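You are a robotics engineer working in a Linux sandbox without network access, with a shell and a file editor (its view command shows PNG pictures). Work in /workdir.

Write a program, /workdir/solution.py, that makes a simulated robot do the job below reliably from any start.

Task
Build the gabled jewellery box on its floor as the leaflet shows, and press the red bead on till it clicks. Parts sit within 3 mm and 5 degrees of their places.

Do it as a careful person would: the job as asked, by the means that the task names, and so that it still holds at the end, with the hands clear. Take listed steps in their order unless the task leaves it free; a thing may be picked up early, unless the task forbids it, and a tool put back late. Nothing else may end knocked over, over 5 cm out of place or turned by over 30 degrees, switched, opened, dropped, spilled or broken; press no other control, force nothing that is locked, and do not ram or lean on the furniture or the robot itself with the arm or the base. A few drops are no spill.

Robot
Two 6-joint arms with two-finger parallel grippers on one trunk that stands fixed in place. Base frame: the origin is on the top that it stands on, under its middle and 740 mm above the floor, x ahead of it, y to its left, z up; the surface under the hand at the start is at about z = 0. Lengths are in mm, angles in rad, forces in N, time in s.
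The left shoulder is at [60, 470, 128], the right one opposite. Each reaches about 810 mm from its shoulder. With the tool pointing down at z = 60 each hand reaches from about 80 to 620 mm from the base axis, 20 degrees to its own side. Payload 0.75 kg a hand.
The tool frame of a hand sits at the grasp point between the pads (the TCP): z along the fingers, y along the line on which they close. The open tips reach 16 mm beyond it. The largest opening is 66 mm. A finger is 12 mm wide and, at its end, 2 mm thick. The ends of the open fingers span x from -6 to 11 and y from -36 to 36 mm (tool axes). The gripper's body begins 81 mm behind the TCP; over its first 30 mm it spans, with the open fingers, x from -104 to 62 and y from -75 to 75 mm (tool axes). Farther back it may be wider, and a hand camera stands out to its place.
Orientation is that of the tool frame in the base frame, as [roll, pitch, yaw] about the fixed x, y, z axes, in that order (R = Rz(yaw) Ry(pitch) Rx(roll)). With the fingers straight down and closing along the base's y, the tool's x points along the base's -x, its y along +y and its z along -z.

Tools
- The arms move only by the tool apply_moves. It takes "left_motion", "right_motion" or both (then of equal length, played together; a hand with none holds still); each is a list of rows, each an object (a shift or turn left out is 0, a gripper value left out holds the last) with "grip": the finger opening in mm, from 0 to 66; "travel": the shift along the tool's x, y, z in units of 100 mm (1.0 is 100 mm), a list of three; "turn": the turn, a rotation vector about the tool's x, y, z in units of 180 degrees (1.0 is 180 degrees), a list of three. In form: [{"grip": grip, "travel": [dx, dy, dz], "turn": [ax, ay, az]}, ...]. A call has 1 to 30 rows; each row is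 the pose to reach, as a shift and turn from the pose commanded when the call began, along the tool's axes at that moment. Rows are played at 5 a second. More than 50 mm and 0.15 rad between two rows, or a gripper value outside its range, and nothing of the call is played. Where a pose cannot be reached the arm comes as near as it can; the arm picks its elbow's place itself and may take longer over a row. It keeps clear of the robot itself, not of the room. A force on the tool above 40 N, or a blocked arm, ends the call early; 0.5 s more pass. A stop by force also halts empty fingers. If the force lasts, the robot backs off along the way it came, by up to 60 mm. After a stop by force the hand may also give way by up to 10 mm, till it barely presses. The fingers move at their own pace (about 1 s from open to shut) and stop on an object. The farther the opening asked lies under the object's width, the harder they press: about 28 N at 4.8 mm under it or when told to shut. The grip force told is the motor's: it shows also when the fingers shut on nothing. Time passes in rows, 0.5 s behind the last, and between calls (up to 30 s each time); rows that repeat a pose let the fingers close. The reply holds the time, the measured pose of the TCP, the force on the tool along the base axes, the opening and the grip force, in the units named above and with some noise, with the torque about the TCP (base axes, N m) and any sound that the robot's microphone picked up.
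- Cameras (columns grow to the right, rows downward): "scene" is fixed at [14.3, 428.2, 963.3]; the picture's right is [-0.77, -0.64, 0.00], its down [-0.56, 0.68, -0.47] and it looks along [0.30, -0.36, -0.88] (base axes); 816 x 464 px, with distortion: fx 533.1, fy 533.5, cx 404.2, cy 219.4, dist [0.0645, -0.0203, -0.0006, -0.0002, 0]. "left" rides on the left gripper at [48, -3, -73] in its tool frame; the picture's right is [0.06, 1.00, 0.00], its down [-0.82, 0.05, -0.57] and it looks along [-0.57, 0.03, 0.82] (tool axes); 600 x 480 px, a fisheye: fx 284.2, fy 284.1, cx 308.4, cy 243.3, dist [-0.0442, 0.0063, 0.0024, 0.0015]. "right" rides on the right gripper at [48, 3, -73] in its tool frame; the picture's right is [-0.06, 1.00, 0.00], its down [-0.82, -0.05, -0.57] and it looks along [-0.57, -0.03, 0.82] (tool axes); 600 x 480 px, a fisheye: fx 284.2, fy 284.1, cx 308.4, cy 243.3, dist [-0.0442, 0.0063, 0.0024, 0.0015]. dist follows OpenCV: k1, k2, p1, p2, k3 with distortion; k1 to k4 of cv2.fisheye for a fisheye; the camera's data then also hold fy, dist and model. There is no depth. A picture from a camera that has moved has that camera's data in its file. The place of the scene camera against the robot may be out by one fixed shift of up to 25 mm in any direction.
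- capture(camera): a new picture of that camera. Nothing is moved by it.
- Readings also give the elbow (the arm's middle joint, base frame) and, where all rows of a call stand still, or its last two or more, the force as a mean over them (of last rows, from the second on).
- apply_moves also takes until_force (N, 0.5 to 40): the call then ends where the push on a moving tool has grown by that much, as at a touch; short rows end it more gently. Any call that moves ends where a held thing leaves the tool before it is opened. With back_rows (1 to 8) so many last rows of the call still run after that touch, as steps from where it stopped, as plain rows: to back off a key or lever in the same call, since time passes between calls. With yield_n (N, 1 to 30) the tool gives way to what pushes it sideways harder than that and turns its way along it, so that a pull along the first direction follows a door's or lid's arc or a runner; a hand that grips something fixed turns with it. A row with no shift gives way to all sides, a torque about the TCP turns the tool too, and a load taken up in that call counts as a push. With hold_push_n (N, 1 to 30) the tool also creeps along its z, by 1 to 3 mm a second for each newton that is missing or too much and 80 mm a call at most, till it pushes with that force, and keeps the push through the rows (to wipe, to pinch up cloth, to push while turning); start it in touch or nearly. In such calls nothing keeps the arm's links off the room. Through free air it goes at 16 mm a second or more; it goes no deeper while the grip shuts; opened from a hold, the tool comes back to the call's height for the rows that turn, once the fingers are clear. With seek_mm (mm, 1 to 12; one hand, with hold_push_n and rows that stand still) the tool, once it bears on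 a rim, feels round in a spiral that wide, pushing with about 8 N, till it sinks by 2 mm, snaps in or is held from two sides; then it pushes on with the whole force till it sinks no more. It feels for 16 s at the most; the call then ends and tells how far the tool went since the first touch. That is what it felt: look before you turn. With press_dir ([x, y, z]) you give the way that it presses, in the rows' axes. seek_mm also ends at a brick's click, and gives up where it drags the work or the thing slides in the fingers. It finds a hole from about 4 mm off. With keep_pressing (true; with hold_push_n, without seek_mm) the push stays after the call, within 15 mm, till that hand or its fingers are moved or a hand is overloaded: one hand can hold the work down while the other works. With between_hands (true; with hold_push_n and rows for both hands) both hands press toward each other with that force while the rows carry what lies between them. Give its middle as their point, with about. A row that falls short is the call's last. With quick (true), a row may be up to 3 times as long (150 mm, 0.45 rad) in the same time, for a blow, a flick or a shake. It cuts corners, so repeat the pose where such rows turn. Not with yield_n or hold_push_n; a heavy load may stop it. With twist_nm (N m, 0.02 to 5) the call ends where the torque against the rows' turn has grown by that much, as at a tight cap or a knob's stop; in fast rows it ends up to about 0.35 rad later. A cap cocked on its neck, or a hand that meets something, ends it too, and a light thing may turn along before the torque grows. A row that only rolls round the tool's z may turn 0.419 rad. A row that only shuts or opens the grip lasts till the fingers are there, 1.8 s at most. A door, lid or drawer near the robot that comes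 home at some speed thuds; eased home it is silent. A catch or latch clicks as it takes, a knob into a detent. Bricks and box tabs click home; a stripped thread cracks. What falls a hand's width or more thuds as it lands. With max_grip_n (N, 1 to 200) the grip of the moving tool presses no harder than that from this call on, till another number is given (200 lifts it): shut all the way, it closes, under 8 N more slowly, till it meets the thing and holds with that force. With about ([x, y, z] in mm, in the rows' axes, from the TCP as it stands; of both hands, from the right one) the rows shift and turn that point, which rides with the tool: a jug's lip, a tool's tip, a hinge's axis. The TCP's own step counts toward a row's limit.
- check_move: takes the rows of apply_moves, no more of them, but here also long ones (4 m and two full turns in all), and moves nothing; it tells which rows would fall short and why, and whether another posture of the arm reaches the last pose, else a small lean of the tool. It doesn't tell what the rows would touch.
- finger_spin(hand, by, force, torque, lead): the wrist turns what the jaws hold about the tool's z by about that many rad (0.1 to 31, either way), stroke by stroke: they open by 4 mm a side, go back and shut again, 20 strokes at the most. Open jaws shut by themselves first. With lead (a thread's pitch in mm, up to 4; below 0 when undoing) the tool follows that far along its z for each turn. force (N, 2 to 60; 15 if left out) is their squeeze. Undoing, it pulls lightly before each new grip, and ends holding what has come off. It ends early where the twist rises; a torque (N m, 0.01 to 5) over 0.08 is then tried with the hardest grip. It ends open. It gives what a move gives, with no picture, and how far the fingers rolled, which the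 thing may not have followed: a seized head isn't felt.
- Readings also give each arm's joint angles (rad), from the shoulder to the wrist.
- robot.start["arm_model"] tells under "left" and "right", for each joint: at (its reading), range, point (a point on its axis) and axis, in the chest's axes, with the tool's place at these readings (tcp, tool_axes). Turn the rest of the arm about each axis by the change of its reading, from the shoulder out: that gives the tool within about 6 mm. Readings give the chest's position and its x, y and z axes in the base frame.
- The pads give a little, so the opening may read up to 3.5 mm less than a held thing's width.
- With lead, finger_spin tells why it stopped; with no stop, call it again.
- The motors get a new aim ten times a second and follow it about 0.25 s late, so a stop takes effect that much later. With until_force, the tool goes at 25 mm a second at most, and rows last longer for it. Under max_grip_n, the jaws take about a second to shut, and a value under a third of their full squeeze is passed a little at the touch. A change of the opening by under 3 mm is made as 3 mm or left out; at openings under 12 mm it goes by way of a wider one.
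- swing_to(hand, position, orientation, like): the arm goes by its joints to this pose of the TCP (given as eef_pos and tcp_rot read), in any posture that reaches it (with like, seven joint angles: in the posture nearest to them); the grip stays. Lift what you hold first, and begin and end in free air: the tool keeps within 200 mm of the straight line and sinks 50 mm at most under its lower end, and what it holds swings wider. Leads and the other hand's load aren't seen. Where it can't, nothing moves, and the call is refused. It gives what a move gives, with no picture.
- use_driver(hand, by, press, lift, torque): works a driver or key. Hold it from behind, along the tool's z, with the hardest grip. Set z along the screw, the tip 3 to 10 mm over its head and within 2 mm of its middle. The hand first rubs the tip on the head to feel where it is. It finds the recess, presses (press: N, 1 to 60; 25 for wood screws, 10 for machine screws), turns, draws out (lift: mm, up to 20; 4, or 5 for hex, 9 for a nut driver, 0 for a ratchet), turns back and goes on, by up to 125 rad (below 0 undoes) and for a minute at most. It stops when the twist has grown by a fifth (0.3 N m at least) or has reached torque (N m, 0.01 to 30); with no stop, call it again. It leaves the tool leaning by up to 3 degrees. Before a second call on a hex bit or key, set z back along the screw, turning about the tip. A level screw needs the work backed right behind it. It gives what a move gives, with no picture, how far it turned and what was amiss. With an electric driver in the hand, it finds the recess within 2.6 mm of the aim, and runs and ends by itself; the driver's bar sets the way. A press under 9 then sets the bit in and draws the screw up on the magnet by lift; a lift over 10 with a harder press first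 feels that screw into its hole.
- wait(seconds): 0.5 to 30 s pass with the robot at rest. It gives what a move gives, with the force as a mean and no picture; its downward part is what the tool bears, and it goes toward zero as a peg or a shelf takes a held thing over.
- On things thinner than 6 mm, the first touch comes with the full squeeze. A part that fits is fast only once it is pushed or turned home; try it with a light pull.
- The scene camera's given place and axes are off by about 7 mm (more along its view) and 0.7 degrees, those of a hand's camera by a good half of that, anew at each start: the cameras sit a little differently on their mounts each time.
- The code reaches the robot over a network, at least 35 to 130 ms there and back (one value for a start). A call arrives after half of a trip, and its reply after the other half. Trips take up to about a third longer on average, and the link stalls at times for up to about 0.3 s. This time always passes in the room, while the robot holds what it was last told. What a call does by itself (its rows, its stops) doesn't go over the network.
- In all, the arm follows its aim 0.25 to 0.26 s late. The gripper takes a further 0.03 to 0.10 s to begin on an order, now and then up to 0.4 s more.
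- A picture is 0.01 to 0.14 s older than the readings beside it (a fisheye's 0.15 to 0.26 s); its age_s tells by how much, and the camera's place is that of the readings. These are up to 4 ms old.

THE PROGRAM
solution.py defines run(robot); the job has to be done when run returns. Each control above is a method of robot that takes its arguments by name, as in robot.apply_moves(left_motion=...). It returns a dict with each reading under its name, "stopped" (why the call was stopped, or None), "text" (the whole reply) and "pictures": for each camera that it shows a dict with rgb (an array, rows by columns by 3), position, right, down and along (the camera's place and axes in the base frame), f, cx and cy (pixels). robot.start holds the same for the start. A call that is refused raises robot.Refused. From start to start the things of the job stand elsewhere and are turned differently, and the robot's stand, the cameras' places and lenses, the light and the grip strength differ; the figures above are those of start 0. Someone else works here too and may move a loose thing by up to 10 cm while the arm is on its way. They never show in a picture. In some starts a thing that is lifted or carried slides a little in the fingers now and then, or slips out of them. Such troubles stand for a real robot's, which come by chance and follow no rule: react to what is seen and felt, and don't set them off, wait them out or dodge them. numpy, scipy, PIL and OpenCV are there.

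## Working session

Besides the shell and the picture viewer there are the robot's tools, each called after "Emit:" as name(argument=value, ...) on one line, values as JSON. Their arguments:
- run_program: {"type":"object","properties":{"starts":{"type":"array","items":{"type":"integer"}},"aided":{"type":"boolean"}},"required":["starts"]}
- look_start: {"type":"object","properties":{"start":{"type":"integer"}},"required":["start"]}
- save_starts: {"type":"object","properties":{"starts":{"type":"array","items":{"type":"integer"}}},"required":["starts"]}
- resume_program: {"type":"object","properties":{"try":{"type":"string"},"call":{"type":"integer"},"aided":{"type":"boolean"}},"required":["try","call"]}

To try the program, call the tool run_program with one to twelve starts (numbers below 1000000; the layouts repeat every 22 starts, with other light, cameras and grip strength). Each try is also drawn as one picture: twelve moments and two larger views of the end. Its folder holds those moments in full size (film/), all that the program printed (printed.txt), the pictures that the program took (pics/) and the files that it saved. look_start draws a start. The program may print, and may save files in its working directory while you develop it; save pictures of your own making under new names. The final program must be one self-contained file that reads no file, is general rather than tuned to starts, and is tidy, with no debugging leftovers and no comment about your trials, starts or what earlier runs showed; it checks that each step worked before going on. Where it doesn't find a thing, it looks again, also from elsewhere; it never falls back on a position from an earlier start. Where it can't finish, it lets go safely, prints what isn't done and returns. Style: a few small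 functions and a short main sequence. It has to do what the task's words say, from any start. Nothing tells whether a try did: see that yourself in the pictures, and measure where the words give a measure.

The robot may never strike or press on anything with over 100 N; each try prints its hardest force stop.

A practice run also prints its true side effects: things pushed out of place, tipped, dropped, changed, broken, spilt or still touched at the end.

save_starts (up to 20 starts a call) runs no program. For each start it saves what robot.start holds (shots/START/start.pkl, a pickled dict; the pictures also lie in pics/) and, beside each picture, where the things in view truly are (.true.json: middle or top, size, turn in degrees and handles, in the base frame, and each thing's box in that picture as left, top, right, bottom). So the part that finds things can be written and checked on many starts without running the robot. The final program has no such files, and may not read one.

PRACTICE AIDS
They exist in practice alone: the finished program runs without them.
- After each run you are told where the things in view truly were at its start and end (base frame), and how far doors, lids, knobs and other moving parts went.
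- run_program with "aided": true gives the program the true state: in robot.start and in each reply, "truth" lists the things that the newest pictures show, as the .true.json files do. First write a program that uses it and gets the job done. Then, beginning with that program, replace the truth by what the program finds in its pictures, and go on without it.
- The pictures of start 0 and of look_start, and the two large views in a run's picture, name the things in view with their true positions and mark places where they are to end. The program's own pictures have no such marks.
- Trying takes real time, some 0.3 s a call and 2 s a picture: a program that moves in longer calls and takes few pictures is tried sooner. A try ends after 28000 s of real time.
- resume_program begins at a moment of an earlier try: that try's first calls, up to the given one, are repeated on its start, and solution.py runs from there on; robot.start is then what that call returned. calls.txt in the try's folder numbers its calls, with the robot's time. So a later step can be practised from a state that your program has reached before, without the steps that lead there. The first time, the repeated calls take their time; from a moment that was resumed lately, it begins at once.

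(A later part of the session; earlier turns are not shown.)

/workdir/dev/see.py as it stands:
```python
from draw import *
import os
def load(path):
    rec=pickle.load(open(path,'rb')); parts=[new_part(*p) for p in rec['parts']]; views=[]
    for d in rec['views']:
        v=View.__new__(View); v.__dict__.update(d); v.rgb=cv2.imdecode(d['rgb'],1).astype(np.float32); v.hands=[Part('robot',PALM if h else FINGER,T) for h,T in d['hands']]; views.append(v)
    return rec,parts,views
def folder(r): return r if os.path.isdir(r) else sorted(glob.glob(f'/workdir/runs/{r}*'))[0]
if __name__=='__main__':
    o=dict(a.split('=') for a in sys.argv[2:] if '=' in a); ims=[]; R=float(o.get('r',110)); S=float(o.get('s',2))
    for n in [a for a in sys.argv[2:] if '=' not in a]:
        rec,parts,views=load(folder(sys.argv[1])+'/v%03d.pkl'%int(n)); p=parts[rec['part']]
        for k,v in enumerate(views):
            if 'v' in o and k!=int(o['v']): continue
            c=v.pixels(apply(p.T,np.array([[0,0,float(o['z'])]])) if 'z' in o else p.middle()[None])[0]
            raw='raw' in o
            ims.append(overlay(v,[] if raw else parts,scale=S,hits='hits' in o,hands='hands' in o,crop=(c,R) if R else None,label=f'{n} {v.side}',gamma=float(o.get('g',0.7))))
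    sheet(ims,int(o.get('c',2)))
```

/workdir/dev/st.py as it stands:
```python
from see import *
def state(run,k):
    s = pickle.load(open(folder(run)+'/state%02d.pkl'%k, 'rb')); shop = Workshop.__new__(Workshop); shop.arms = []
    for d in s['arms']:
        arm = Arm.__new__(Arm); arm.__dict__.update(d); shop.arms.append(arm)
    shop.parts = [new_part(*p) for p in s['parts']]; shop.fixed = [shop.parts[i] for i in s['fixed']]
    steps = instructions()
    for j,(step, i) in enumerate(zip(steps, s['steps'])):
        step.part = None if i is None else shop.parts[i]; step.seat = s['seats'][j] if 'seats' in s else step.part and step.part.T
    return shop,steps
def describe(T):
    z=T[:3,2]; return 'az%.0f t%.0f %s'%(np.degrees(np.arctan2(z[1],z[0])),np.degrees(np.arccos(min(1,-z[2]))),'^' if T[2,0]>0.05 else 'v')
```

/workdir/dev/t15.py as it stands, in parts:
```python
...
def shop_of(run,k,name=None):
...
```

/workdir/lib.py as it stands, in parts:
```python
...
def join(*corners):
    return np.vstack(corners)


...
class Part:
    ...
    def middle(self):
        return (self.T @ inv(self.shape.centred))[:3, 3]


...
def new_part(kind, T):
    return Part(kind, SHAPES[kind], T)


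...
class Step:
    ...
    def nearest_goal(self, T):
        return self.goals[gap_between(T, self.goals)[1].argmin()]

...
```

Emit:
run_program(starts=[33,35,36,37,38,39,40,41])

```text
start 33: the program ran to its end; ended at 1435 s after 1166 calls; force stops 0; side effects: none; picture: runs/047_start33/film.png
truly, at the start (base frame, mm): grooved post middle [434.0, 312.0, 60.0], turned -90.0 degrees; grooved post middle [376.0, 312.0, 60.0], turned -90.0 degrees; grooved post middle [318.0, 312.0, 60.0], turned -90.0 degrees; grooved post middle [260.0, 312.0, 60.0], turned -90.0 degrees; long wall middle [264.0, -275.0, 50.0], turned -90.0 degrees; short wall middle [264.0, -422.0, 50.0], turned -90.0 degrees; long wall middle [206.0, -275.0, 50.0], turned -90.0 degrees; short wall middle [206.0, -422.0, 50.0], turned -90.0 degrees; ring insert middle [400.0, -277.0, 38.0], turned 122.0 degrees; eaves frame middle [412.0, 170.0, 24.0], turned -90.0 degrees; pointed gable middle [334.0, -422.0, 45.0], turned -90.0 degrees; pointed gable middle [409.0, -422.0, 45.0], turned -90.0 degrees; roof panel middle [303.0, 170.0, 25.0], turned -90.0 degrees; roof panel middle [164.0, 125.0, 23.0], turned 81.0 degrees; ridge beam middle [109.0, -298.0, 17.0], turned 140.0 degrees; ridge bead middle [186.0, -3.0, 20.0], turned 129.0 degrees
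truly, at the end (base frame, mm): grooved post middle [381.0, 10.0, 64.0], turned 0.0 degrees; grooved post middle [299.0, 11.0, 64.0], turned 90.0 degrees; grooved post middle [299.0, -150.0, 64.0], turned 180.0 degrees; grooved post middle [381.0, -150.0, 64.0], turned -90.0 degrees; short wall middle [339.0, 10.0, 66.0], turned 0.0 degrees; long wall middle [299.0, -71.0, 66.0], turned -90.0 degrees; short wall middle [339.0, -150.0, 66.0], turned 0.0 degrees; eaves frame middle [340.0, -70.0, 116.0], turned -90.0 degrees; pointed gable middle [340.0, -132.0, 137.0], turned -180.0 degrees; roof panel middle [375.0, -70.0, 143.0], turned 90.0 degrees; roof panel middle [306.0, -70.0, 143.0], turned -90.0 degrees; ridge beam middle [341.0, -71.0, 170.0], turned 90.0 degrees; ridge bead middle [341.0, -71.0, 179.0], turned 129.0 degrees; beech block middle [234.0, -645.0, 14.0], turned -90.0 degrees; stain bottle middle [114.0, -632.0, 39.0], turned -90.0 degrees; wax brush middle [119.0, -712.0, 45.0], turned -90.0 degrees
The box is built and its bead is pressed on.
calls 1162 1435.1

start 35: the program ran to its end; ended at 1311 s after 1026 calls; force stops 0; side effects: none; picture: runs/047_start35/film.png
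truly, at the start (base frame, mm): grooved post middle [434.0, 312.0, 60.0], turned -90.0 degrees; grooved post middle [376.0, 312.0, 60.0], turned -90.0 degrees; grooved post middle [318.0, 312.0, 60.0], turned -90.0 degrees; grooved post middle [260.0, 312.0, 60.0], turned -90.0 degrees; long wall middle [264.0, -275.0, 50.0], turned -90.0 degrees; short wall middle [264.0, -422.0, 50.0], turned -90.0 degrees; long wall middle [206.0, -275.0, 50.0], turned -90.0 degrees; short wall middle [206.0, -422.0, 50.0], turned -90.0 degrees; ring insert middle [416.0, -275.0, 38.0], turned -90.0 degrees; eaves frame middle [412.0, 170.0, 24.0], turned -90.0 degrees; pointed gable middle [334.0, -422.0, 45.0], turned -90.0 degrees; pointed gable middle [409.0, -422.0, 45.0], turned -90.0 degrees; roof panel middle [303.0, 170.0, 25.0], turned -90.0 degrees; roof panel middle [215.0, 170.0, 25.0], turned -90.0 degrees; ridge beam middle [140.0, -35.0, 11.0], turned 76.0 degrees; ridge bead middle [112.0, 123.0, 8.0], turned -144.0 degrees
truly, at the end (base frame, mm): grooved post middle [380.0, 10.0, 64.0], turned -1.0 degrees; grooved post middle [298.0, 10.0, 64.0], turned 89.0 degrees; grooved post middle [298.0, -150.0, 64.0], turned 179.0 degrees; grooved post middle [380.0, -150.0, 64.0], turned -91.0 degrees; long wall middle [298.0, -71.0, 66.0], turned -90.0 degrees; short wall middle [339.0, -150.0, 66.0], turned 1.0 degrees; eaves frame middle [339.0, -71.0, 116.0], turned -90.0 degrees; pointed gable middle [339.0, -133.0, 137.0], turned 0.0 degrees; roof panel middle [373.0, -71.0, 143.0], turned 90.0 degrees; roof panel middle [304.0, -70.0, 143.0], turned -90.0 degrees; ridge beam middle [338.0, -70.0, 170.0], turned 90.0 degrees; ridge bead middle [338.0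, -70.0, 179.0], turned -162.0 degrees; beech block middle [234.0, -645.0, 14.0], turned -90.0 degrees; stain bottle middle [114.0, -632.0, 39.0], turned -90.0 degrees; wax brush middle [119.0, -712.0, 45.0], turned -90.0 degrees; burnisher middle [39.0, -632.0, 39.0], turned -90.0 degrees
insert: the insert is not where it was
The box is built and its bead is pressed on.
calls 1026 1310.8

start 36: the program ran to its end; ended at 1286 s after 969 calls; force stops 0; side effects: none; picture: runs/047_start36/film.png
truly, at the start (base frame, mm): grooved post middle [434.0, 312.0, 60.0], turned -90.0 degrees; grooved post middle [376.0, 312.0, 60.0], turned -90.0 degrees; grooved post middle [318.0, 312.0, 60.0], turned -90.0 degrees; grooved post middle [260.0, 312.0, 60.0], turned -90.0 degrees; long wall middle [264.0, -275.0, 50.0], turned -90.0 degrees; short wall middle [264.0, -422.0, 50.0], turned -90.0 degrees; long wall middle [206.0, -275.0, 50.0], turned -90.0 degrees; short wall middle [206.0, -422.0, 50.0], turned -90.0 degrees; ring insert middle [384.0, -266.0, 38.0], turned -134.0 degrees; eaves frame middle [412.0, 170.0, 24.0], turned -90.0 degrees; pointed gable middle [334.0, -422.0, 45.0], turned -90.0 degrees; pointed gable middle [409.0, -422.0, 45.0], turned -90.0 degrees; roof panel middle [303.0, 170.0, 25.0], turned -90.0 degrees; roof panel middle [204.0, 132.0, 25.0], turned -75.0 degrees; ridge beam middle [101.0, -307.0, 11.0], turned 130.0 degrees; ridge bead middle [120.0, 41.0, 8.0], turned -101.0 degrees
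truly, at the end (base frame, mm): grooved post middle [299.0, 10.0, 64.0], turned 90.0 degrees; grooved post middle [298.0, -149.0, 64.0], turned 179.0 degrees; grooved post middle [381.0, -150.0, 64.0], turned -90.0 degrees; long wall middle [298.0, -70.0, 66.0], turned -90.0 degrees; short wall middle [340.0, -150.0, 66.0], turned 0.0 degrees; eaves frame middle [340.0, -70.0, 116.0], turned -90.0 degrees; pointed gable middle [340.0, -133.0, 137.0], turned 180.0 degrees; pointed gable middle [340.0, -9.0, 137.0], turned 0.0 degrees; roof panel middle [374.0, -71.0, 143.0], turned 90.0 degrees; roof panel middle [305.0, -71.0, 143.0], turned -90.0 degrees; ridge beam middle [340.0, -70.0, 170.0], turned 90.0 degrees; ridge bead middle [340.0, -70.0, 179.0], turned -11.0 degrees; beech block middle [234.0, -645.0, 14.0], turned -90.0 degrees; stain bottle middle [114.0, -632.0, 39.0], turned -90.0 degrees; wax brush middle [119.0, -712.0, 45.0], turned -90.0 degrees; burnisher middle [39.0, -632.0, 39.0], turned -90.0 degrees
The box is built and its bead is pressed on.
calls 969 1285.6

start 37: the program ran to its end; ended at 1355 s after 1002 calls; force stops 0; side effects: none; picture: runs/047_start37/film.png
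truly, at the start (base frame, mm): grooved post middle [434.0, 312.0, 60.0], turned -90.0 degrees; grooved post middle [376.0, 312.0, 60.0], turned -90.0 degrees; grooved post middle [318.0, 312.0, 60.0], turned -90.0 degrees; grooved post middle [260.0, 312.0, 60.0], turned -90.0 degrees; long wall middle [264.0, -275.0, 50.0], turned -90.0 degrees; short wall middle [264.0, -422.0, 50.0], turned -90.0 degrees; long wall middle [206.0, -275.0, 50.0], turned -90.0 degrees; short wall middle [206.0, -422.0, 50.0], turned -90.0 degrees; ring insert middle [357.0, -236.0, 38.0], turned 176.0 degrees; eaves frame middle [412.0, 170.0, 24.0], turned -90.0 degrees; pointed gable middle [334.0, -422.0, 45.0], turned -90.0 degrees; pointed gable middle [409.0, -422.0, 45.0], turned -90.0 degrees; roof panel middle [303.0, 170.0, 25.0], turned -90.0 degrees; roof panel middle [114.0, 273.0, 13.0], turned -89.0 degrees; ridge beam middle [161.0, 63.0, 19.0], turned 108.0 degrees; ridge bead middle [245.0, 182.0, 20.0], turned -18.0 degrees
truly, at the end (base frame, mm): grooved post middle [380.0, 10.0, 64.0], turned 0.0 degrees; grooved post middle [298.0, 10.0, 64.0], turned 90.0 degrees; grooved post middle [297.0, -150.0, 64.0], turned 180.0 degrees; grooved post middle [380.0, -150.0, 64.0], turned -90.0 degrees; short wall middle [338.0, 10.0, 66.0], turned 0.0 degrees; long wall middle [297.0, -70.0, 66.0], turned -90.0 degrees; short wall middle [338.0, -151.0, 66.0], turned 0.0 degrees; eaves frame middle [338.0, -70.0, 116.0], turned -90.0 degrees; pointed gable middle [338.0, -132.0, 137.0], turned -180.0 degrees; pointed gable middle [338.0, -8.0, 137.0], turned 0.0 degrees; roof panel middle [373.0, -70.0, 143.0], turned 90.0 degrees; roof panel middle [304.0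, -70.0, 143.0], turned -90.0 degrees; ridge beam middle [338.0, -69.0, 170.0], turned 90.0 degrees; ridge bead middle [338.0, -69.0, 179.0], turned -75.0 degrees; beech block middle [234.0, -645.0, 14.0], turned -90.0 degrees; stain bottle middle [114.0, -632.0, 39.0], turned -90.0 degrees
The box is built and its bead is pressed on.
calls 1002 1354.6

start 38: the program ran to its end; ended at 1144 s after 919 calls; force stops 0; side effects: none; picture: runs/047_start38/film.png
truly, at the start (base frame, mm): grooved post middle [434.0, 312.0, 60.0], turned -90.0 degrees; grooved post middle [376.0, 312.0, 60.0], turned -90.0 degrees; grooved post middle [318.0, 312.0, 60.0], turned -90.0 degrees; grooved post middle [260.0, 312.0, 60.0], turned -90.0 degrees; long wall middle [264.0, -275.0, 50.0], turned -90.0 degrees; short wall middle [264.0, -422.0, 50.0], turned -90.0 degrees; long wall middle [206.0, -275.0, 50.0], turned -90.0 degrees; short wall middle [206.0, -422.0, 50.0], turned -90.0 degrees; ring insert middle [360.0, -284.0, 38.0], turned -84.0 degrees; eaves frame middle [412.0, 170.0, 24.0], turned -90.0 degrees; pointed gable middle [334.0, -422.0, 45.0], turned -90.0 degrees; pointed gable middle [409.0, -422.0, 45.0], turned -90.0 degrees; roof panel middle [303.0, 170.0, 25.0], turned -90.0 degrees; roof panel middle [124.0, 66.0, 19.0], turned -105.0 degrees; ridge beam middle [128.0, -224.0, 17.0], turned -61.0 degrees; ridge bead middle [245.0, 183.0, 20.0], turned -171.0 degrees
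truly, at the end (base frame, mm): grooved post middle [299.0, 10.0, 64.0], turned 92.0 degrees; grooved post middle [298.0, -150.0, 64.0], turned 179.0 degrees; grooved post middle [380.0, -150.0, 64.0], turned -90.0 degrees; long wall middle [298.0, -70.0, 66.0], turned -91.0 degrees; short wall middle [338.0, -150.0, 66.0], turned 0.0 degrees; eaves frame middle [339.0, -70.0, 116.0], turned -91.0 degrees; pointed gable middle [339.0, -132.0, 137.0], turned -1.0 degrees; pointed gable middle [341.0, -8.0, 137.0], turned 179.0 degrees; roof panel middle [305.0, -70.0, 143.0], turned -91.0 degrees; roof panel middle [374.0, -71.0, 143.0], turned 89.0 degrees; ridge beam middle [339.0, -70.0, 170.0], turned -91.0 degrees; ridge bead middle [339.0, -70.0, 179.0], turned 130.0 degrees; beech block middle [234.0, -645.0, 14.0], turned -90.0 degrees; stain bottle middle [114.0, -632.0, 39.0], turned -90.0 degrees; wax brush middle [119.0, -712.0, 45.0], turned -90.0 degrees; burnisher middle [39.0, -632.0, 39.0], turned -90.0 degrees
The box is built and its bead is pressed on.
calls 916 1144.0

start 39: the program ran to its end; ended at 1337 s after 1006 calls; force stops 0; side effects: none; picture: runs/047_start39/film.png
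truly, at the start (base frame, mm): grooved post middle [434.0, 312.0, 60.0], turned -90.0 degrees; grooved post middle [376.0, 312.0, 60.0], turned -90.0 degrees; grooved post middle [318.0, 312.0, 60.0], turned -90.0 degrees; grooved post middle [260.0, 312.0, 60.0], turned -90.0 degrees; long wall middle [264.0, -275.0, 50.0], turned -90.0 degrees; short wall middle [264.0, -422.0, 50.0], turned -90.0 degrees; long wall middle [206.0, -275.0, 50.0], turned -90.0 degrees; short wall middle [206.0, -422.0, 50.0], turned -90.0 degrees; ring insert middle [366.0, -257.0, 38.0], turned 83.0 degrees; eaves frame middle [412.0, 170.0, 24.0], turned -90.0 degrees; pointed gable middle [334.0, -422.0, 45.0], turned -90.0 degrees; pointed gable middle [409.0, -422.0, 45.0], turned -90.0 degrees; roof panel middle [303.0, 170.0, 25.0], turned -90.0 degrees; roof panel middle [154.0, 144.0, 23.0], turned -176.0 degrees; ridge beam middle [123.0, -195.0, 17.0], turned -56.0 degrees; ridge bead middle [122.0, 269.0, 8.0], turned -135.0 degrees
truly, at the end (base frame, mm): grooved post middle [298.0, 10.0, 64.0], turned 90.0 degrees; grooved post middle [298.0, -150.0, 64.0], turned -179.0 degrees; grooved post middle [380.0, -150.0, 64.0], turned -90.0 degrees; long wall middle [298.0, -71.0, 66.0], turned -90.0 degrees; short wall middle [340.0, -150.0, 66.0], turned 0.0 degrees; eaves frame middle [339.0, -70.0, 116.0], turned -90.0 degrees; pointed gable middle [339.0, -132.0, 137.0], turned 0.0 degrees; pointed gable middle [339.0, -8.0, 137.0], turned 0.0 degrees; roof panel middle [304.0, -70.0, 143.0], turned -90.0 degrees; roof panel middle [374.0, -70.0, 143.0], turned 90.0 degrees; ridge beam middle [338.0, -71.0, 170.0], turned -90.0 degrees; ridge bead middle [338.0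, -71.0, 179.0], turned -166.0 degrees; beech block middle [234.0, -645.0, 14.0], turned -90.0 degrees; stain bottle middle [114.0, -632.0, 39.0], turned -90.0 degrees; wax brush middle [119.0, -712.0, 45.0], turned -90.0 degrees; burnisher middle [39.0, -632.0, 39.0], turned -90.0 degrees
insert: stopped in row 4 (right hand): the held thing left the tool; the commanded pose is now the measured one
The box is built and its bead is pressed on.
calls 1003 1337.1

start 40: the program ran to its end; ended at 1293 s after 1003 calls; force stops 0; side effects: none; picture: runs/047_start40/film.png
truly, at the start (base frame, mm): grooved post middle [434.0, 312.0, 60.0], turned -90.0 degrees; grooved post middle [376.0, 312.0, 60.0], turned -90.0 degrees; grooved post middle [318.0, 312.0, 60.0], turned -90.0 degrees; grooved post middle [260.0, 312.0, 60.0], turned -90.0 degrees; long wall middle [264.0, -275.0, 50.0], turned -90.0 degrees; short wall middle [264.0, -422.0, 50.0], turned -90.0 degrees; long wall middle [206.0, -275.0, 50.0], turned -90.0 degrees; short wall middle [206.0, -422.0, 50.0], turned -90.0 degrees; ring insert middle [381.0, -246.0, 38.0], turned 173.0 degrees; eaves frame middle [418.0, 162.0, 24.0], turned 88.0 degrees; pointed gable middle [334.0, -422.0, 45.0], turned -90.0 degrees; pointed gable middle [409.0, -422.0, 45.0], turned -90.0 degrees; roof panel middle [303.0, 170.0, 25.0], turned -90.0 degrees; roof panel middle [114.0, 218.0, 13.0], turned 104.0 degrees; ridge beam middle [161.0, -99.0, 20.0], turned -120.0 degrees; ridge bead middle [245.0, 128.0, 20.0], turned 177.0 degrees
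truly, at the end (base frame, mm): grooved post middle [380.0, 10.0, 64.0], turned 0.0 degrees; grooved post middle [298.0, 10.0, 64.0], turned 90.0 degrees; grooved post middle [297.0, -150.0, 64.0], turned 180.0 degrees; grooved post middle [380.0, -151.0, 64.0], turned -90.0 degrees; short wall middle [339.0, 10.0, 66.0], turned 0.0 degrees; long wall middle [298.0, -71.0, 66.0], turned -90.0 degrees; short wall middle [338.0, -150.0, 66.0], turned 0.0 degrees; eaves frame middle [339.0, -71.0, 116.0], turned 90.0 degrees; pointed gable middle [339.0, -133.0, 137.0], turned 0.0 degrees; pointed gable middle [340.0, -9.0, 137.0], turned 179.0 degrees; roof panel middle [374.0, -72.0, 143.0], turned 90.0 degrees; roof panel middle [305.0, -71.0, 143.0], turned -90.0 degrees; ridge beam middle [340.0, -72.0, 170.0], turned -91.0 degrees; ridge bead middle [339.0, -72.0, 179.0], turned 171.0 degrees; beech block middle [234.0, -645.0, 14.0], turned -90.0 degrees; stain bottle middle [114.0, -632.0, 39.0], turned -90.0 degrees
panel: the panel has moved
The box is built and its bead is pressed on.
calls 1002 1293.4

start 41: the program ran to its end; ended at 1432 s after 1061 calls; force stops 0; side effects: none; picture: runs/047_start41/film.png
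truly, at the start (base frame, mm): grooved post middle [434.0, 312.0, 60.0], turned -90.0 degrees; grooved post middle [376.0, 312.0, 60.0], turned -90.0 degrees; grooved post middle [318.0, 312.0, 60.0], turned -90.0 degrees; grooved post middle [260.0, 312.0, 60.0], turned -90.0 degrees; long wall middle [264.0, -275.0, 50.0], turned -90.0 degrees; short wall middle [264.0, -422.0, 50.0], turned -90.0 degrees; long wall middle [206.0, -275.0, 50.0], turned -90.0 degrees; short wall middle [206.0, -422.0, 50.0], turned -90.0 degrees; ring insert middle [362.0, -283.0, 38.0], turned 46.0 degrees; eaves frame middle [412.0, 170.0, 24.0], turned -90.0 degrees; pointed gable middle [334.0, -422.0, 45.0], turned -90.0 degrees; pointed gable middle [409.0, -422.0, 45.0], turned -90.0 degrees; roof panel middle [303.0, 170.0, 25.0], turned -90.0 degrees; roof panel middle [215.0, 170.0, 25.0], turned -90.0 degrees; ridge beam middle [119.0, -224.0, 11.0], turned 64.0 degrees; ridge bead middle [140.0, 220.0, 8.0], turned 122.0 degrees
truly, at the end (base frame, mm): grooved post middle [380.0, 9.0, 64.0], turned 0.0 degrees; grooved post middle [297.0, 9.0, 64.0], turned 90.0 degrees; grooved post middle [297.0, -151.0, 64.0], turned -180.0 degrees; grooved post middle [380.0, -151.0, 64.0], turned -90.0 degrees; short wall middle [338.0, 9.0, 66.0], turned 0.0 degrees; long wall middle [298.0, -72.0, 66.0], turned -90.0 degrees; short wall middle [338.0, -151.0, 66.0], turned -180.0 degrees; eaves frame middle [338.0, -72.0, 116.0], turned -90.0 degrees; pointed gable middle [339.0, -134.0, 137.0], turned 0.0 degrees; pointed gable middle [338.0, -10.0, 137.0], turned 0.0 degrees; roof panel middle [373.0, -73.0, 143.0], turned 90.0 degrees; roof panel middle [304.0, -71.0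, 143.0], turned -90.0 degrees; ridge beam middle [338.0, -73.0, 170.0], turned 90.0 degrees; ridge bead middle [337.0, -73.0, 179.0], turned 92.0 degrees; beech block middle [234.0, -645.0, 14.0], turned -90.0 degrees; stain bottle middle [114.0, -632.0, 39.0], turned -90.0 degrees
bead: the bead is not where it was
The box is built and its bead is pressed on.
calls 1058 1432.0
```

```bash
cd /workdir; export OMP_NUM_THREADS=1; cp -r src old/src_g
cat > dev/t60.py <<'EOF'
"""fitted offsets from nominal of the seated parts, in the states after some steps"""
from t15 import *
import glob
for run in sys.argv[1:]:
    print(run)
    for k in (10,12,14,15,16):
        shop,steps=shop_of(run,k); out=[]
        P=np.mean([(s.part.T-s.nearest_goal(s.part.T))[:2,3] for s in steps[:4]],0); out.append('posts %4.1f %4.1f'%tuple(P))
        for s in steps[8:k]:
            G=s.nearest_goal(s.part.T); d=s.part.middle()-new_part(s.kind,G).middle(); out.append('%s %4.1f %4.1f'%(s.kind[:4],*d[:2]))
        print('  ',k,' | '.join(out))
EOF
cd dev; python t60.py 047_start33 047_start35 047_start36 047_start37 047_start38 047_start39 047_start40 047_start41; cd ..; SKIP="xxx" W=150 dev/lg 047_start41 15 16
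```

```text
047_start33
   10 posts -0.1 -0.1 | inse  0.3 -0.5 | fram  0.1 -0.3
   12 posts -0.1 -0.1 | inse  0.3 -0.5 | fram  0.7  0.2 | gabl  0.7  0.2 | gabl  1.6 -0.3
   14 posts -0.1 -0.1 | inse  0.3 -0.5 | fram  1.0  0.1 | gabl  0.7  0.2 | gabl  1.6 -0.3 | pane  1.1 -0.1 | pane  0.2  0.2
   15 posts -0.1 -0.1 | inse  0.3 -0.5 | fram  1.0  0.1 | gabl  0.7  0.2 | gabl  1.6 -0.3 | pane  1.1 -0.1 | pane  0.2  0.2 | beam  1.4 -0.9
   16 posts -0.1 -0.1 | inse  0.3 -0.5 | fram  1.0  0.1 | gabl  0.7  0.2 | gabl  1.6 -0.3 | pane  1.1 -0.1 | pane  0.2  0.2 | beam  1.6 -1.0 | bead  1.6 -1.0
047_start35
   10 posts -0.1 -0.0 | inse  0.6 -0.1 | fram -0.8 -0.5
   12 posts -0.1 -0.0 | inse  0.6 -0.1 | fram -0.6 -0.6 | gabl -0.9 -0.6 | gabl -1.3 -0.6
   14 posts -0.1 -0.0 | inse  0.6 -0.1 | fram -0.9 -0.5 | gabl -0.9 -0.6 | gabl -1.3 -0.6 | pane -0.5 -0.7 | pane -1.3  0.1
   15 posts -0.1 -0.0 | inse  0.6 -0.1 | fram -0.9 -0.5 | gabl -0.9 -0.6 | gabl -1.3 -0.6 | pane -0.5 -0.7 | pane -1.3  0.1 | beam -1.6 -0.5
   16 posts -0.1 -0.0 | inse  0.6 -0.1 | fram -0.9 -0.5 | gabl -0.9 -0.6 | gabl -1.3 -0.6 | pane -0.5 -0.7 | pane -1.3  0.1 | beam -1.6  0.3 | bead -1.5 -0.4
047_start36
   10 posts -0.3 -0.1 | inse -0.6 -1.3 | fram -0.7 -0.9
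   12 posts -0.3 -0.1 | inse -0.6 -1.3 | fram -0.3 -0.5 | gabl -0.1 -1.2 | gabl -0.3 -1.2
   14 posts -0.3 -0.1 | inse -0.6 -1.3 | fram -0.2 -0.4 | gabl -0.1 -1.2 | gabl -0.3 -1.2 | pane  0.3 -1.0 | pane -0.8 -0.9
   15 posts -0.3 -0.1 | inse -0.6 -1.3 | fram -0.2 -0.4 | gabl -0.1 -1.2 | gabl -0.3 -1.2 | pane  0.3 -1.0 | pane -0.8 -0.9 | beam -0.0 -1.0
   16 posts -0.3 -0.1 | inse -0.6 -1.3 | fram -0.2 -0.4 | gabl -0.1 -1.2 | gabl -0.3 -1.2 | pane  0.3 -1.0 | pane -0.8 -0.9 | beam -0.9 -1.6 | bead -1.0 -1.8
047_start37
   10 posts  0.1 -0.2 | inse  0.1 -0.9 | fram -0.5 -0.6
   12 posts  0.1 -0.2 | inse  0.1 -0.9 | fram -0.6 -0.2 | gabl -1.2 -0.3 | gabl -0.1 -0.3
   14 posts  0.1 -0.2 | inse  0.1 -0.9 | fram -0.2 -0.5 | gabl -1.2 -0.3 | gabl -0.1 -0.3 | pane -0.6 -0.5 | pane -1.0 -0.6
   15 posts  0.1 -0.2 | inse  0.1 -0.9 | fram -0.2 -0.5 | gabl -1.2 -0.3 | gabl -0.1 -0.3 | pane -0.6 -0.5 | pane -1.0 -0.6 | beam -0.8 -0.6
   16 posts  0.1 -0.2 | inse  0.1 -0.9 | fram -0.2 -0.5 | gabl -1.2 -0.3 | gabl -0.1 -0.3 | pane -0.6 -0.5 | pane -1.0 -0.6 | beam -1.0 -0.2 | bead -1.0 -0.7
047_start38
   10 posts -0.3 -0.3 | inse  0.5 -0.9 | fram -0.6  0.1
   12 posts -0.3 -0.3 | inse  0.5 -0.9 | fram -0.5  0.4 | gabl  0.2 -0.1 | gabl -1.6  0.8
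   14 posts -0.3 -0.3 | inse  0.5 -0.9 | fram  0.2  0.4 | gabl  0.2 -0.1 | gabl -1.6  0.8 | pane  0.1 -0.7 | pane -0.6  0.3
   15 posts -0.3 -0.3 | inse  0.5 -0.9 | fram  0.2  0.4 | gabl  0.2 -0.1 | gabl -1.6  0.8 | pane  0.1 -0.7 | pane -0.6  0.3 | beam  0.1 -0.6
   16 posts -0.3 -0.3 | inse  0.5 -0.9 | fram  0.2  0.4 | gabl  0.2 -0.1 | gabl -1.6  0.8 | pane  0.1 -0.7 | pane -0.6  0.3 | beam  0.2 -0.3 | bead  0.3 -0.3
047_start39
   10 posts -0.0 -0.3 | inse  0.4 -0.7 | fram -0.5 -0.4
   12 posts -0.0 -0.3 | inse  0.4 -0.7 | fram -0.1  0.2 | gabl -1.0  0.0 | gabl -0.8 -0.0
   14 posts -0.0 -0.3 | inse  0.4 -0.7 | fram -0.3  0.0 | gabl -1.0  0.0 | gabl -0.8 -0.0 | pane  0.2 -0.3 | pane -1.0  0.0
   15 posts -0.0 -0.3 | inse  0.4 -0.7 | fram -0.3  0.0 | gabl -1.0  0.0 | gabl -0.8 -0.0 | pane  0.2 -0.3 | pane -1.0  0.0 | beam -0.3 -0.8
   16 posts -0.0 -0.3 | inse  0.4 -0.7 | fram -0.3  0.0 | gabl -1.0  0.0 | gabl -0.8 -0.0 | pane  0.2 -0.3 | pane -1.0  0.0 | beam -1.1 -0.5 | bead -1.0 -0.7
047_start40
   10 posts -0.1 -0.1 | inse  1.3 -1.7 | fram -0.5 -0.1
   12 posts -0.1 -0.1 | inse  1.3 -1.7 | fram -0.3 -0.2 | gabl  0.2 -0.7 | gabl -0.9 -0.4
   14 posts -0.1 -0.1 | inse  1.3 -1.7 | fram  0.2 -0.4 | gabl  0.2 -0.7 | gabl -0.9 -0.4 | pane  0.3 -1.4 | pane -0.4 -0.6
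   15 posts -0.1 -0.1 | inse  1.3 -1.7 | fram  0.2 -0.4 | gabl  0.2 -0.7 | gabl -0.9 -0.4 | pane  0.3 -1.4 | pane -0.4 -0.6 | beam  0.3 -0.8
   16 posts -0.1 -0.1 | inse  1.3 -1.7 | fram  0.2 -0.4 | gabl  0.2 -0.7 | gabl -0.9 -0.4 | pane  0.3 -1.4 | pane -0.4 -0.6 | beam  0.9 -0.9 | bead  0.7 -0.8
047_start41
   10 posts  0.0 -0.1 | inse  0.3 -0.6 | fram -0.2 -0.9
   12 posts  0.0 -0.1 | inse  0.3 -0.6 | fram -0.7 -1.1 | gabl -1.5 -1.2 | gabl -0.7 -1.2
   14 posts  0.0 -0.1 | inse  0.3 -0.6 | fram -0.6 -1.2 | gabl -1.5 -1.2 | gabl -0.7 -1.2 | pane -0.5 -1.9 | pane -1.3 -0.9
   15 posts  0.0 -0.1 | inse  0.3 -0.6 | fram -0.6 -1.2 | gabl -1.5 -1.2 | gabl -0.7 -1.2 | pane -0.5 -1.9 | pane -1.3 -0.9 | beam -0.6 -1.6
   16 posts  0.0 -0.1 | inse  0.3 -0.6 | fram -0.6 -1.2 | gabl -1.5 -1.2 | gabl -0.7 -1.2 | pane -0.5 -1.9 | pane -1.3 -0.9 | beam -0.9 -1.3 | bead -1.1 -1.7
902 STEP 15 bead
904 grip l 66 gap 65.8 moved [-0.1 -0.1 -0.1][-0.1 0.1 0.1]
914 v164 INSPECT q0.00 [-199.1 290.2 16.8] up [0.00 0.00 1.00] gain [-787] cpu 339
914 TROUBLE Lost('the bead is not where it was') inspect <- make_sure [-158 265 75] [-90 -414 270]
915 grip l 66 gap 65.8 moved [0.6 -0.6 0.2][-0.1 0.0 0.1]
938 grip r 66 gap 65.8 moved [0.6 -0.2 -0.2][-0.0 -0.3 -0.2]
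952 found 165 bead[-252 318 9][-0.0 -0.0 1.0] missing [] cpu 377
953 grip l 66 gap 65.8 moved [0.1 0.3 0.6][0.0 -0.1 -0.0]
962 v166 INSPECT q0.81 [-251.8 318.7 8.2] up [0.01 -0.00 1.00] gain [741] cpu 380
962 PLAN seat bead left from [-252 319 8] az-30 t30 pad [0 0 12]  -> [0 0 180] az-60 t30 cost 1.35 cpu 381
963 grip l 28.0 gap 27.8 moved [0.2 -0.5 0.2][-0.1 -0.0 -0.0]
966 v167 q0.58 d1.0/0.1  0.57/0.1
967 slide l miss [-1.3 -0.1 1.2][-0.1 0.3 -0.4] F [-2 0 3] gap 27.8
968 slide l miss [1.4 0.4 -0.7][0.1 -0.0 0.2] F [-2 -1 2] gap 27.8
969 grip l 0 gap 14.8 moved [0.8 0.3 -0.4][-0.2 -0.2 0.2]
970 slide l miss [-0.3 -0.4 -0.6][-0.1 0.2 -0.0] F [0 1 -4] gap 14.8
975 watch [90 -170 260] az120 t55
978 v168 q0.75 d1.0/0.3 [1.9 0.1 28.4][-0.1 -0.1 0.3] 0.80/0.5 0.78/0.5
982 v169 q0.85 d0.3/0.0 [4.1 -0.2 9.0][0.4 0.5 -0.0] 0.76/0.4 0.79/0.6
986 v170 q0.74 d0.2/0.0 [-0.8 0.3 6.3][0.8 0.6 -0.1] 0.74/0.4 0.79/0.8
990 v171 q0.88 d0.4/0.0 [0.8 0.2 7.5][0.5 0.4 -0.1] 0.75/0.5 0.79/0.7
994 v172 q0.70 d0.2/0.0 [-0.3 0.1 0.7][0.7 0.6 -0.0] 0.67/0.5 0.78/0.8
998 v173 q0.88 d0.2/0.0 [-1.1 -1.0 7.8][0.4 0.4 -0.2] 0.75/0.5 0.80/0.5
1002 v174 q0.71 d0.5/0.0 [0.2 1.5 0.3][0.7 0.6 -0.0] 0.70/0.4 0.78/0.5
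1006 v175 q0.86 d0.5/0.0 [0.4 0.2 8.1][0.2 0.4 -0.2] 0.72/0.5 0.79/0.6
1010 v176 q0.71 d0.3/0.0 [-0.6 1.0 1.3][0.7 0.5 -0.0] 0.69/0.2 0.78/0.6
1011 sink [-0.0 -0.0 -6.3] F [4 -8 3]
1014 v177 q0.46 d0.6/0.2 [-0.6 0.4 -5.3][0.7 0.6 0.0] 0.65/0.4 0.76/0.5
1015 sink [0.6 -0.5 -5.2] F [4 -8 5]
1018 v178 q0.47 d0.5/0.1 [0.0 -0.6 -9.0][0.3 0.4 0.0] 0.62/0.9 0.78/0.7
1019 grip l 28.0 gap 27.6 moved [-0.1 0.2 -0.3][0.1 -0.1 0.1]
1020 slide l miss [-1.2 0.9 -3.9][0.5 0.2 0.1] F [-4 10 -4] gap 27.6
1023 v179 q0.64 d1.0/0.0 [-0.4 0.5 -9.8][0.0 -0.0 0.0] 0.79/0.8 0.80/0.4
1025 grip r 66 gap 65.8 moved [0.1 0.2 0.1][0.0 -0.0 -0.0]
1036 v180 q0.68 d0.6/0.0 [-0.7 -0.2 -9.0][0.0 0.0 0.0] 0.81/0.7 0.85/0.6 0.83/0.8
1036 PLAN press bead right from [-2 -1 180] az60 t10 pad [-0 -1 24]  -> [-2 -1 180] az60 t10 cost 0.35 cpu 395
1037 grip r 0.0 gap 0.0 moved [-0.2 0.4 0.4][0.0 -0.0 -0.1]
1040 v181 q0.72 d0.6/0.1 [-0.1 -0.4 -9.0][0.1 0.0 0.0] 0.78/0.6
1041 slide r miss [0.4 0.2 -0.5][0.1 -0.2 -0.1] F [5 8 3] gap 0.0
1042 slide r miss [-1.0 -0.1 0.3][0.3 0.4 0.5] F [5 8 3] gap 0.0
1044 bear 3 F [2 3 0] moved [0.3 0.4 0.3][0.3 -0.2 0.1] gap 0.0 False
1046 bear 6 F [-0 1 2] moved [0.3 0.2 -0.5][0.1 -0.1 0.0] gap 0.0 False
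1048 bear 10 F [-2 -1 6] moved [-0.1 -0.1 -0.9][-0.1 0.1 0.1] gap 0.0 False
1050 bear 14 F [-0 -2 13] moved [-0.3 -0.2 -0.3][-0.2 0.1 -0.0] gap 0.0 False
1051 >> apply_moves None right joints allow a turn about the tool's z of: [3.142, -2.793] | heard: snap
1052 bear 18 F [-2 -1 16] moved [-0.1 0.2 -0.7][-0.3 0.1 0.0] gap 0.0 True
1054 bear 6.0 F [2 2 10] moved [-0.2 -0.0 0.1][0.0 -0.0 -0.0] gap 0.0 True
1056 bear 1 F [0 0 2] moved [0.1 0.2 0.3][0.1 -0.1 0.0] gap 0.0 True
1057 slide r miss [-0.7 -1.0 -0.2][0.0 -0.1 -0.1] F [-6 -7 -5] gap 0.0
1057 STEP 16 end
```

```bash
cd /workdir; cat dev/refit.py; cat dev/st.py; for s in 33 35 36 37 38 39 40 41; do SKIP="grip|slide|bear|watch" W=120 dev/lg 047_start$s 15 15 | tail -6; echo; done
```

```text
from see import *
def refit(run,n,**kw):
    rec,parts,views=load(folder(run)+'/v%03d.pkl'%n)
    shop=Workshop.__new__(Workshop); shop.parts=[new_part(*p) for p in rec['before']]; shop.fixed=[shop.parts[i] for i in rec['fixed']]
    for v in views: v.T=v.expected
    p=shop.parts[rec['part']]; sup=[shop.parts[i] for i in rec['supports']]
    try: q=shop.locate(p,views,rec['frame'],rec['spread'],dict(zip(sup,rec['props'])) if 'props' in rec else {s:(at(*np.sign(s.T[:2,3])*[41,80],28,90*round(np.degrees(np.arctan2(s.T[1,0],s.T[0,0]))/90)),PLAY['post']) if s.kind=='post' else (s.T,PLAY[s.kind]) for s in sup})
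    except Lost: q=0
    return q,p,sup,shop,views
if __name__=='__main__':
    o=dict(a.split('=') for a in sys.argv[2:] if '=' in a); ims=[]
    for n in [int(a) for a in sys.argv[2:] if '=' not in a]:
        q,p,sup,shop,views=refit(sys.argv[1],n)
        e=lambda p: (p.T[:3,3].round(1).tolist(), np.degrees(Rotation.from_matrix(p.T[:3,:3]).as_euler('xyz')).round(1).tolist())
        print(n,'q%.2f'%q,*e(p),'|',*[e(s) for s in sup], ['%.2f'%v.match for v in views])
        for k,v in enumerate(views):
            if 'v' in o and k!=int(o['v']): continue
            ims.append(overlay(v,shop.parts,scale=float(o.get('s',2)),hits='hits' in o,hands=False,crop=(v.pixels(p.middle()[None])[0],float(o.get('r',120))),label=f'{n} {v.side}',gamma=0.7))
    sheet(ims,int(o.get('c',3)))
from see import *
def state(run,k):
    s = pickle.load(open(folder(run)+'/state%02d.pkl'%k, 'rb')); shop = Workshop.__new__(Workshop); shop.arms = []
    for d in s['arms']:
        arm = Arm.__new__(Arm); arm.__dict__.update(d); shop.arms.append(arm)
    shop.parts = [new_part(*p) for p in s['parts']]; shop.fixed = [shop.parts[i] for i in s['fixed']]
    steps = instructions()
    for j,(step, i) in enumerate(zip(steps, s['steps'])):
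        step.part = None if i is None else shop.parts[i]; step.seat = s['seats'][j] if 'seats' in s else step.part and step.part.T
    return shop,steps
def describe(T):
    z=T[:3,2]; return 'az%.0f t%.0f %s'%(np.degrees(np.arctan2(z[1],z[0])),np.degrees(np.arccos(min(1,-z[2]))),'^' if T[2,0]>0.05 else 'v')
1124 v215 q0.53 d0.3/0.0 [0.3 -1.2 -8.2][0.1 0.0 0.5] 0.74/0.8 0.83/0.3
1129 v216 q0.76 d0.6/0.1 [0.0 -0.1 -8.8][0.1 0.0 0.1] 0.82/0.6 0.80/0.1
1142 v217 q0.74 d0.9/0.1 [0.8 -0.0 -8.6][0.0 -0.1 0.1] 0.81/0.5 0.83/0.7 0.86/0.5
1142 PLAN press bead right from [2 -1 180] az60 t10 pad [-1 -1 24]  -> [2 -1 180] az60 t10 cost 0.45 cpu 352
1146 v218 q0.65 d0.7/0.1 [0.0 -0.0 -8.7][-0.0 -0.2 0.1] 0.75/0.3
1155 >> apply_moves None right joints allow a turn about the tool's z of: [3.142, -2.793] | heard: snap

987 v175 q0.64 d0.9/0.3 [0.0 -0.2 -9.0][0.1 -0.6 0.8] 0.79/0.8 0.80/0.1
992 v176 q0.74 d0.6/0.1 [-0.2 -0.1 -9.6][0.0 -0.1 -0.0] 0.85/0.4 0.79/0.4
1004 v177 q0.87 d1.2/0.0 [-0.4 -0.3 -8.2][0.0 0.0 0.0] 0.86/1.0 0.85/0.4 0.84/1.1
1004 PLAN press bead right from [-2 -0 181] az60 t10 pad [-0 -1 24]  -> [-2 -0 181] az60 t10 cost 0.26 cpu 357
1008 v178 q0.91 d0.4/0.1 [-0.1 -0.6 -8.3][0.1 -0.1 0.0] 0.81/1.2
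1019 >> apply_moves None right joints allow a turn about the tool's z of: [3.142, -2.793] | heard: snap

931 v167 q0.52 d0.2/0.0 [-0.3 0.8 -8.4][0.5 0.3 0.2] 0.74/1.1 0.77/0.5
936 v168 q0.77 d0.4/0.0 [-0.3 -0.5 -8.7][0.0 0.0 -0.0] 0.82/1.3 0.80/0.7
947 v169 q0.81 d0.9/0.1 [-0.5 0.0 -9.5][0.1 -0.0 0.1] 0.84/0.7 0.83/1.0 0.85/0.6
947 PLAN press bead right from [-1 -2 179] az45 t10 pad [-1 1 24]  -> [-1 -2 179] az45 t10 cost 0.45 cpu 329
951 v170 q0.81 d0.5/0.1 [-0.0 -0.2 -9.5][0.1 -0.1 0.1] 0.87/0.6
962 >> apply_moves None right joints allow a turn about the tool's z of: [2.793, -3.142] | heard: snap

963 v176 q0.41 d0.3/0.0 [-0.2 -0.6 -8.6][0.3 -0.2 0.0] 0.76/0.9 0.86/0.6
968 v177 q0.76 d1.1/0.1 [0.3 -0.5 -9.1][-0.1 0.1 0.0] 0.83/0.7 0.86/0.4
980 v178 q0.89 d0.5/0.2 [0.3 -0.4 -9.1][-0.2 0.0 0.0] 0.84/0.7 0.81/1.0 0.80/0.7
980 PLAN press bead right from [-1 -1 180] az60 t10 pad [1 -1 24]  -> [-1 -1 180] az60 t10 cost 0.41 cpu 338
984 v179 q0.68 d0.5/0.1 [-0.2 -0.5 -9.2][-0.2 0.1 0.0] 0.79/1.3
995 >> apply_moves None right joints allow a turn about the tool's z of: [2.967, -2.967] | heard: snap

864 v154 q0.40 d1.3/0.3 [0.7 -0.5 -9.3][0.2 -0.2 0.2] 0.72/0.7 0.73/0.9
869 v155 q0.72 d1.4/0.1 [-0.5 -0.2 -10.2][0.0 -0.1 -0.0] 0.87/0.9 0.77/0.8
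882 v156 q0.71 d1.5/0.1 [-1.0 0.4 -10.0][-0.0 0.1 0.0] 0.80/0.8 0.74/0.5 0.89/1.3
882 PLAN press bead right from [-0 0 179] az61 t10 pad [1 -1 24]  -> [-0 0 179] az61 t10 cost 0.65 cpu 317
886 v157 q0.76 d0.8/0.1 [-0.3 0.0 -10.0][0.0 0.1 0.0] 0.79/1.0
909 >> apply_moves None right joints allow a turn about the tool's z of: [3.142, -2.967] | heard: snap

968 v167 q0.46 d2.2/0.5 [0.9 -0.8 -9.9][0.6 0.1 -0.2] 0.71/1.0 0.77/0.7
973 v168 q0.74 d1.3/0.0 [0.6 -0.5 -9.9][0.0 0.0 -0.0] 0.85/1.3 0.79/0.7
985 v169 q0.80 d0.3/0.2 [-0.4 -0.1 -9.0][0.2 -0.0 0.1] 0.77/0.9 0.85/0.7 0.85/1.3
985 PLAN press bead right from [-1 -1 180] az60 t10 pad [-0 -1 24]  -> [-1 -1 180] az60 t10 cost 0.43 cpu 364
989 v170 q0.83 d0.2/0.2 [-0.3 -0.2 -9.1][0.4 -0.0 0.1] 0.80/1.0
996 >> apply_moves None right joints allow a turn about the tool's z of: [3.142, -2.793] | heard: snap

962 v172 q0.46 d0.7/0.1 [0.5 0.9 -8.8][0.2 -0.9 -0.1] 0.81/0.5 0.80/0.7
967 v173 q0.61 d0.9/0.1 [-0.8 -0.1 -9.4][-0.0 0.1 -0.1] 0.84/0.5 0.82/0.5
980 v174 q0.69 d0.5/0.0 [-0.3 0.4 -9.1][0.0 -0.0 -0.0] 0.83/0.5 0.84/0.6 0.84/0.5
980 PLAN press bead right from [1 -1 180] az60 t10 pad [-1 -1 24]  -> [1 -1 180] az60 t10 cost 0.50 cpu 342
984 v175 q0.76 d0.3/0.1 [-0.2 0.1 -9.3][0.0 -0.1 -0.0] 0.86/0.4
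995 >> apply_moves None right joints allow a turn about the tool's z of: [3.142, -2.793] | heard: snap

1018 v178 q0.47 d0.5/0.1 [0.0 -0.6 -9.0][0.3 0.4 0.0] 0.62/0.9 0.78/0.7
1023 v179 q0.64 d1.0/0.0 [-0.4 0.5 -9.8][0.0 -0.0 0.0] 0.79/0.8 0.80/0.4
1036 v180 q0.68 d0.6/0.0 [-0.7 -0.2 -9.0][0.0 0.0 0.0] 0.81/0.7 0.85/0.6 0.83/0.8
1036 PLAN press bead right from [-2 -1 180] az60 t10 pad [-0 -1 24]  -> [-2 -1 180] az60 t10 cost 0.35 cpu 395
1040 v181 q0.72 d0.6/0.1 [-0.1 -0.4 -9.0][0.1 0.0 0.0] 0.78/0.6
1051 >> apply_moves None right joints allow a turn about the tool's z of: [3.142, -2.793] | heard: snap
```

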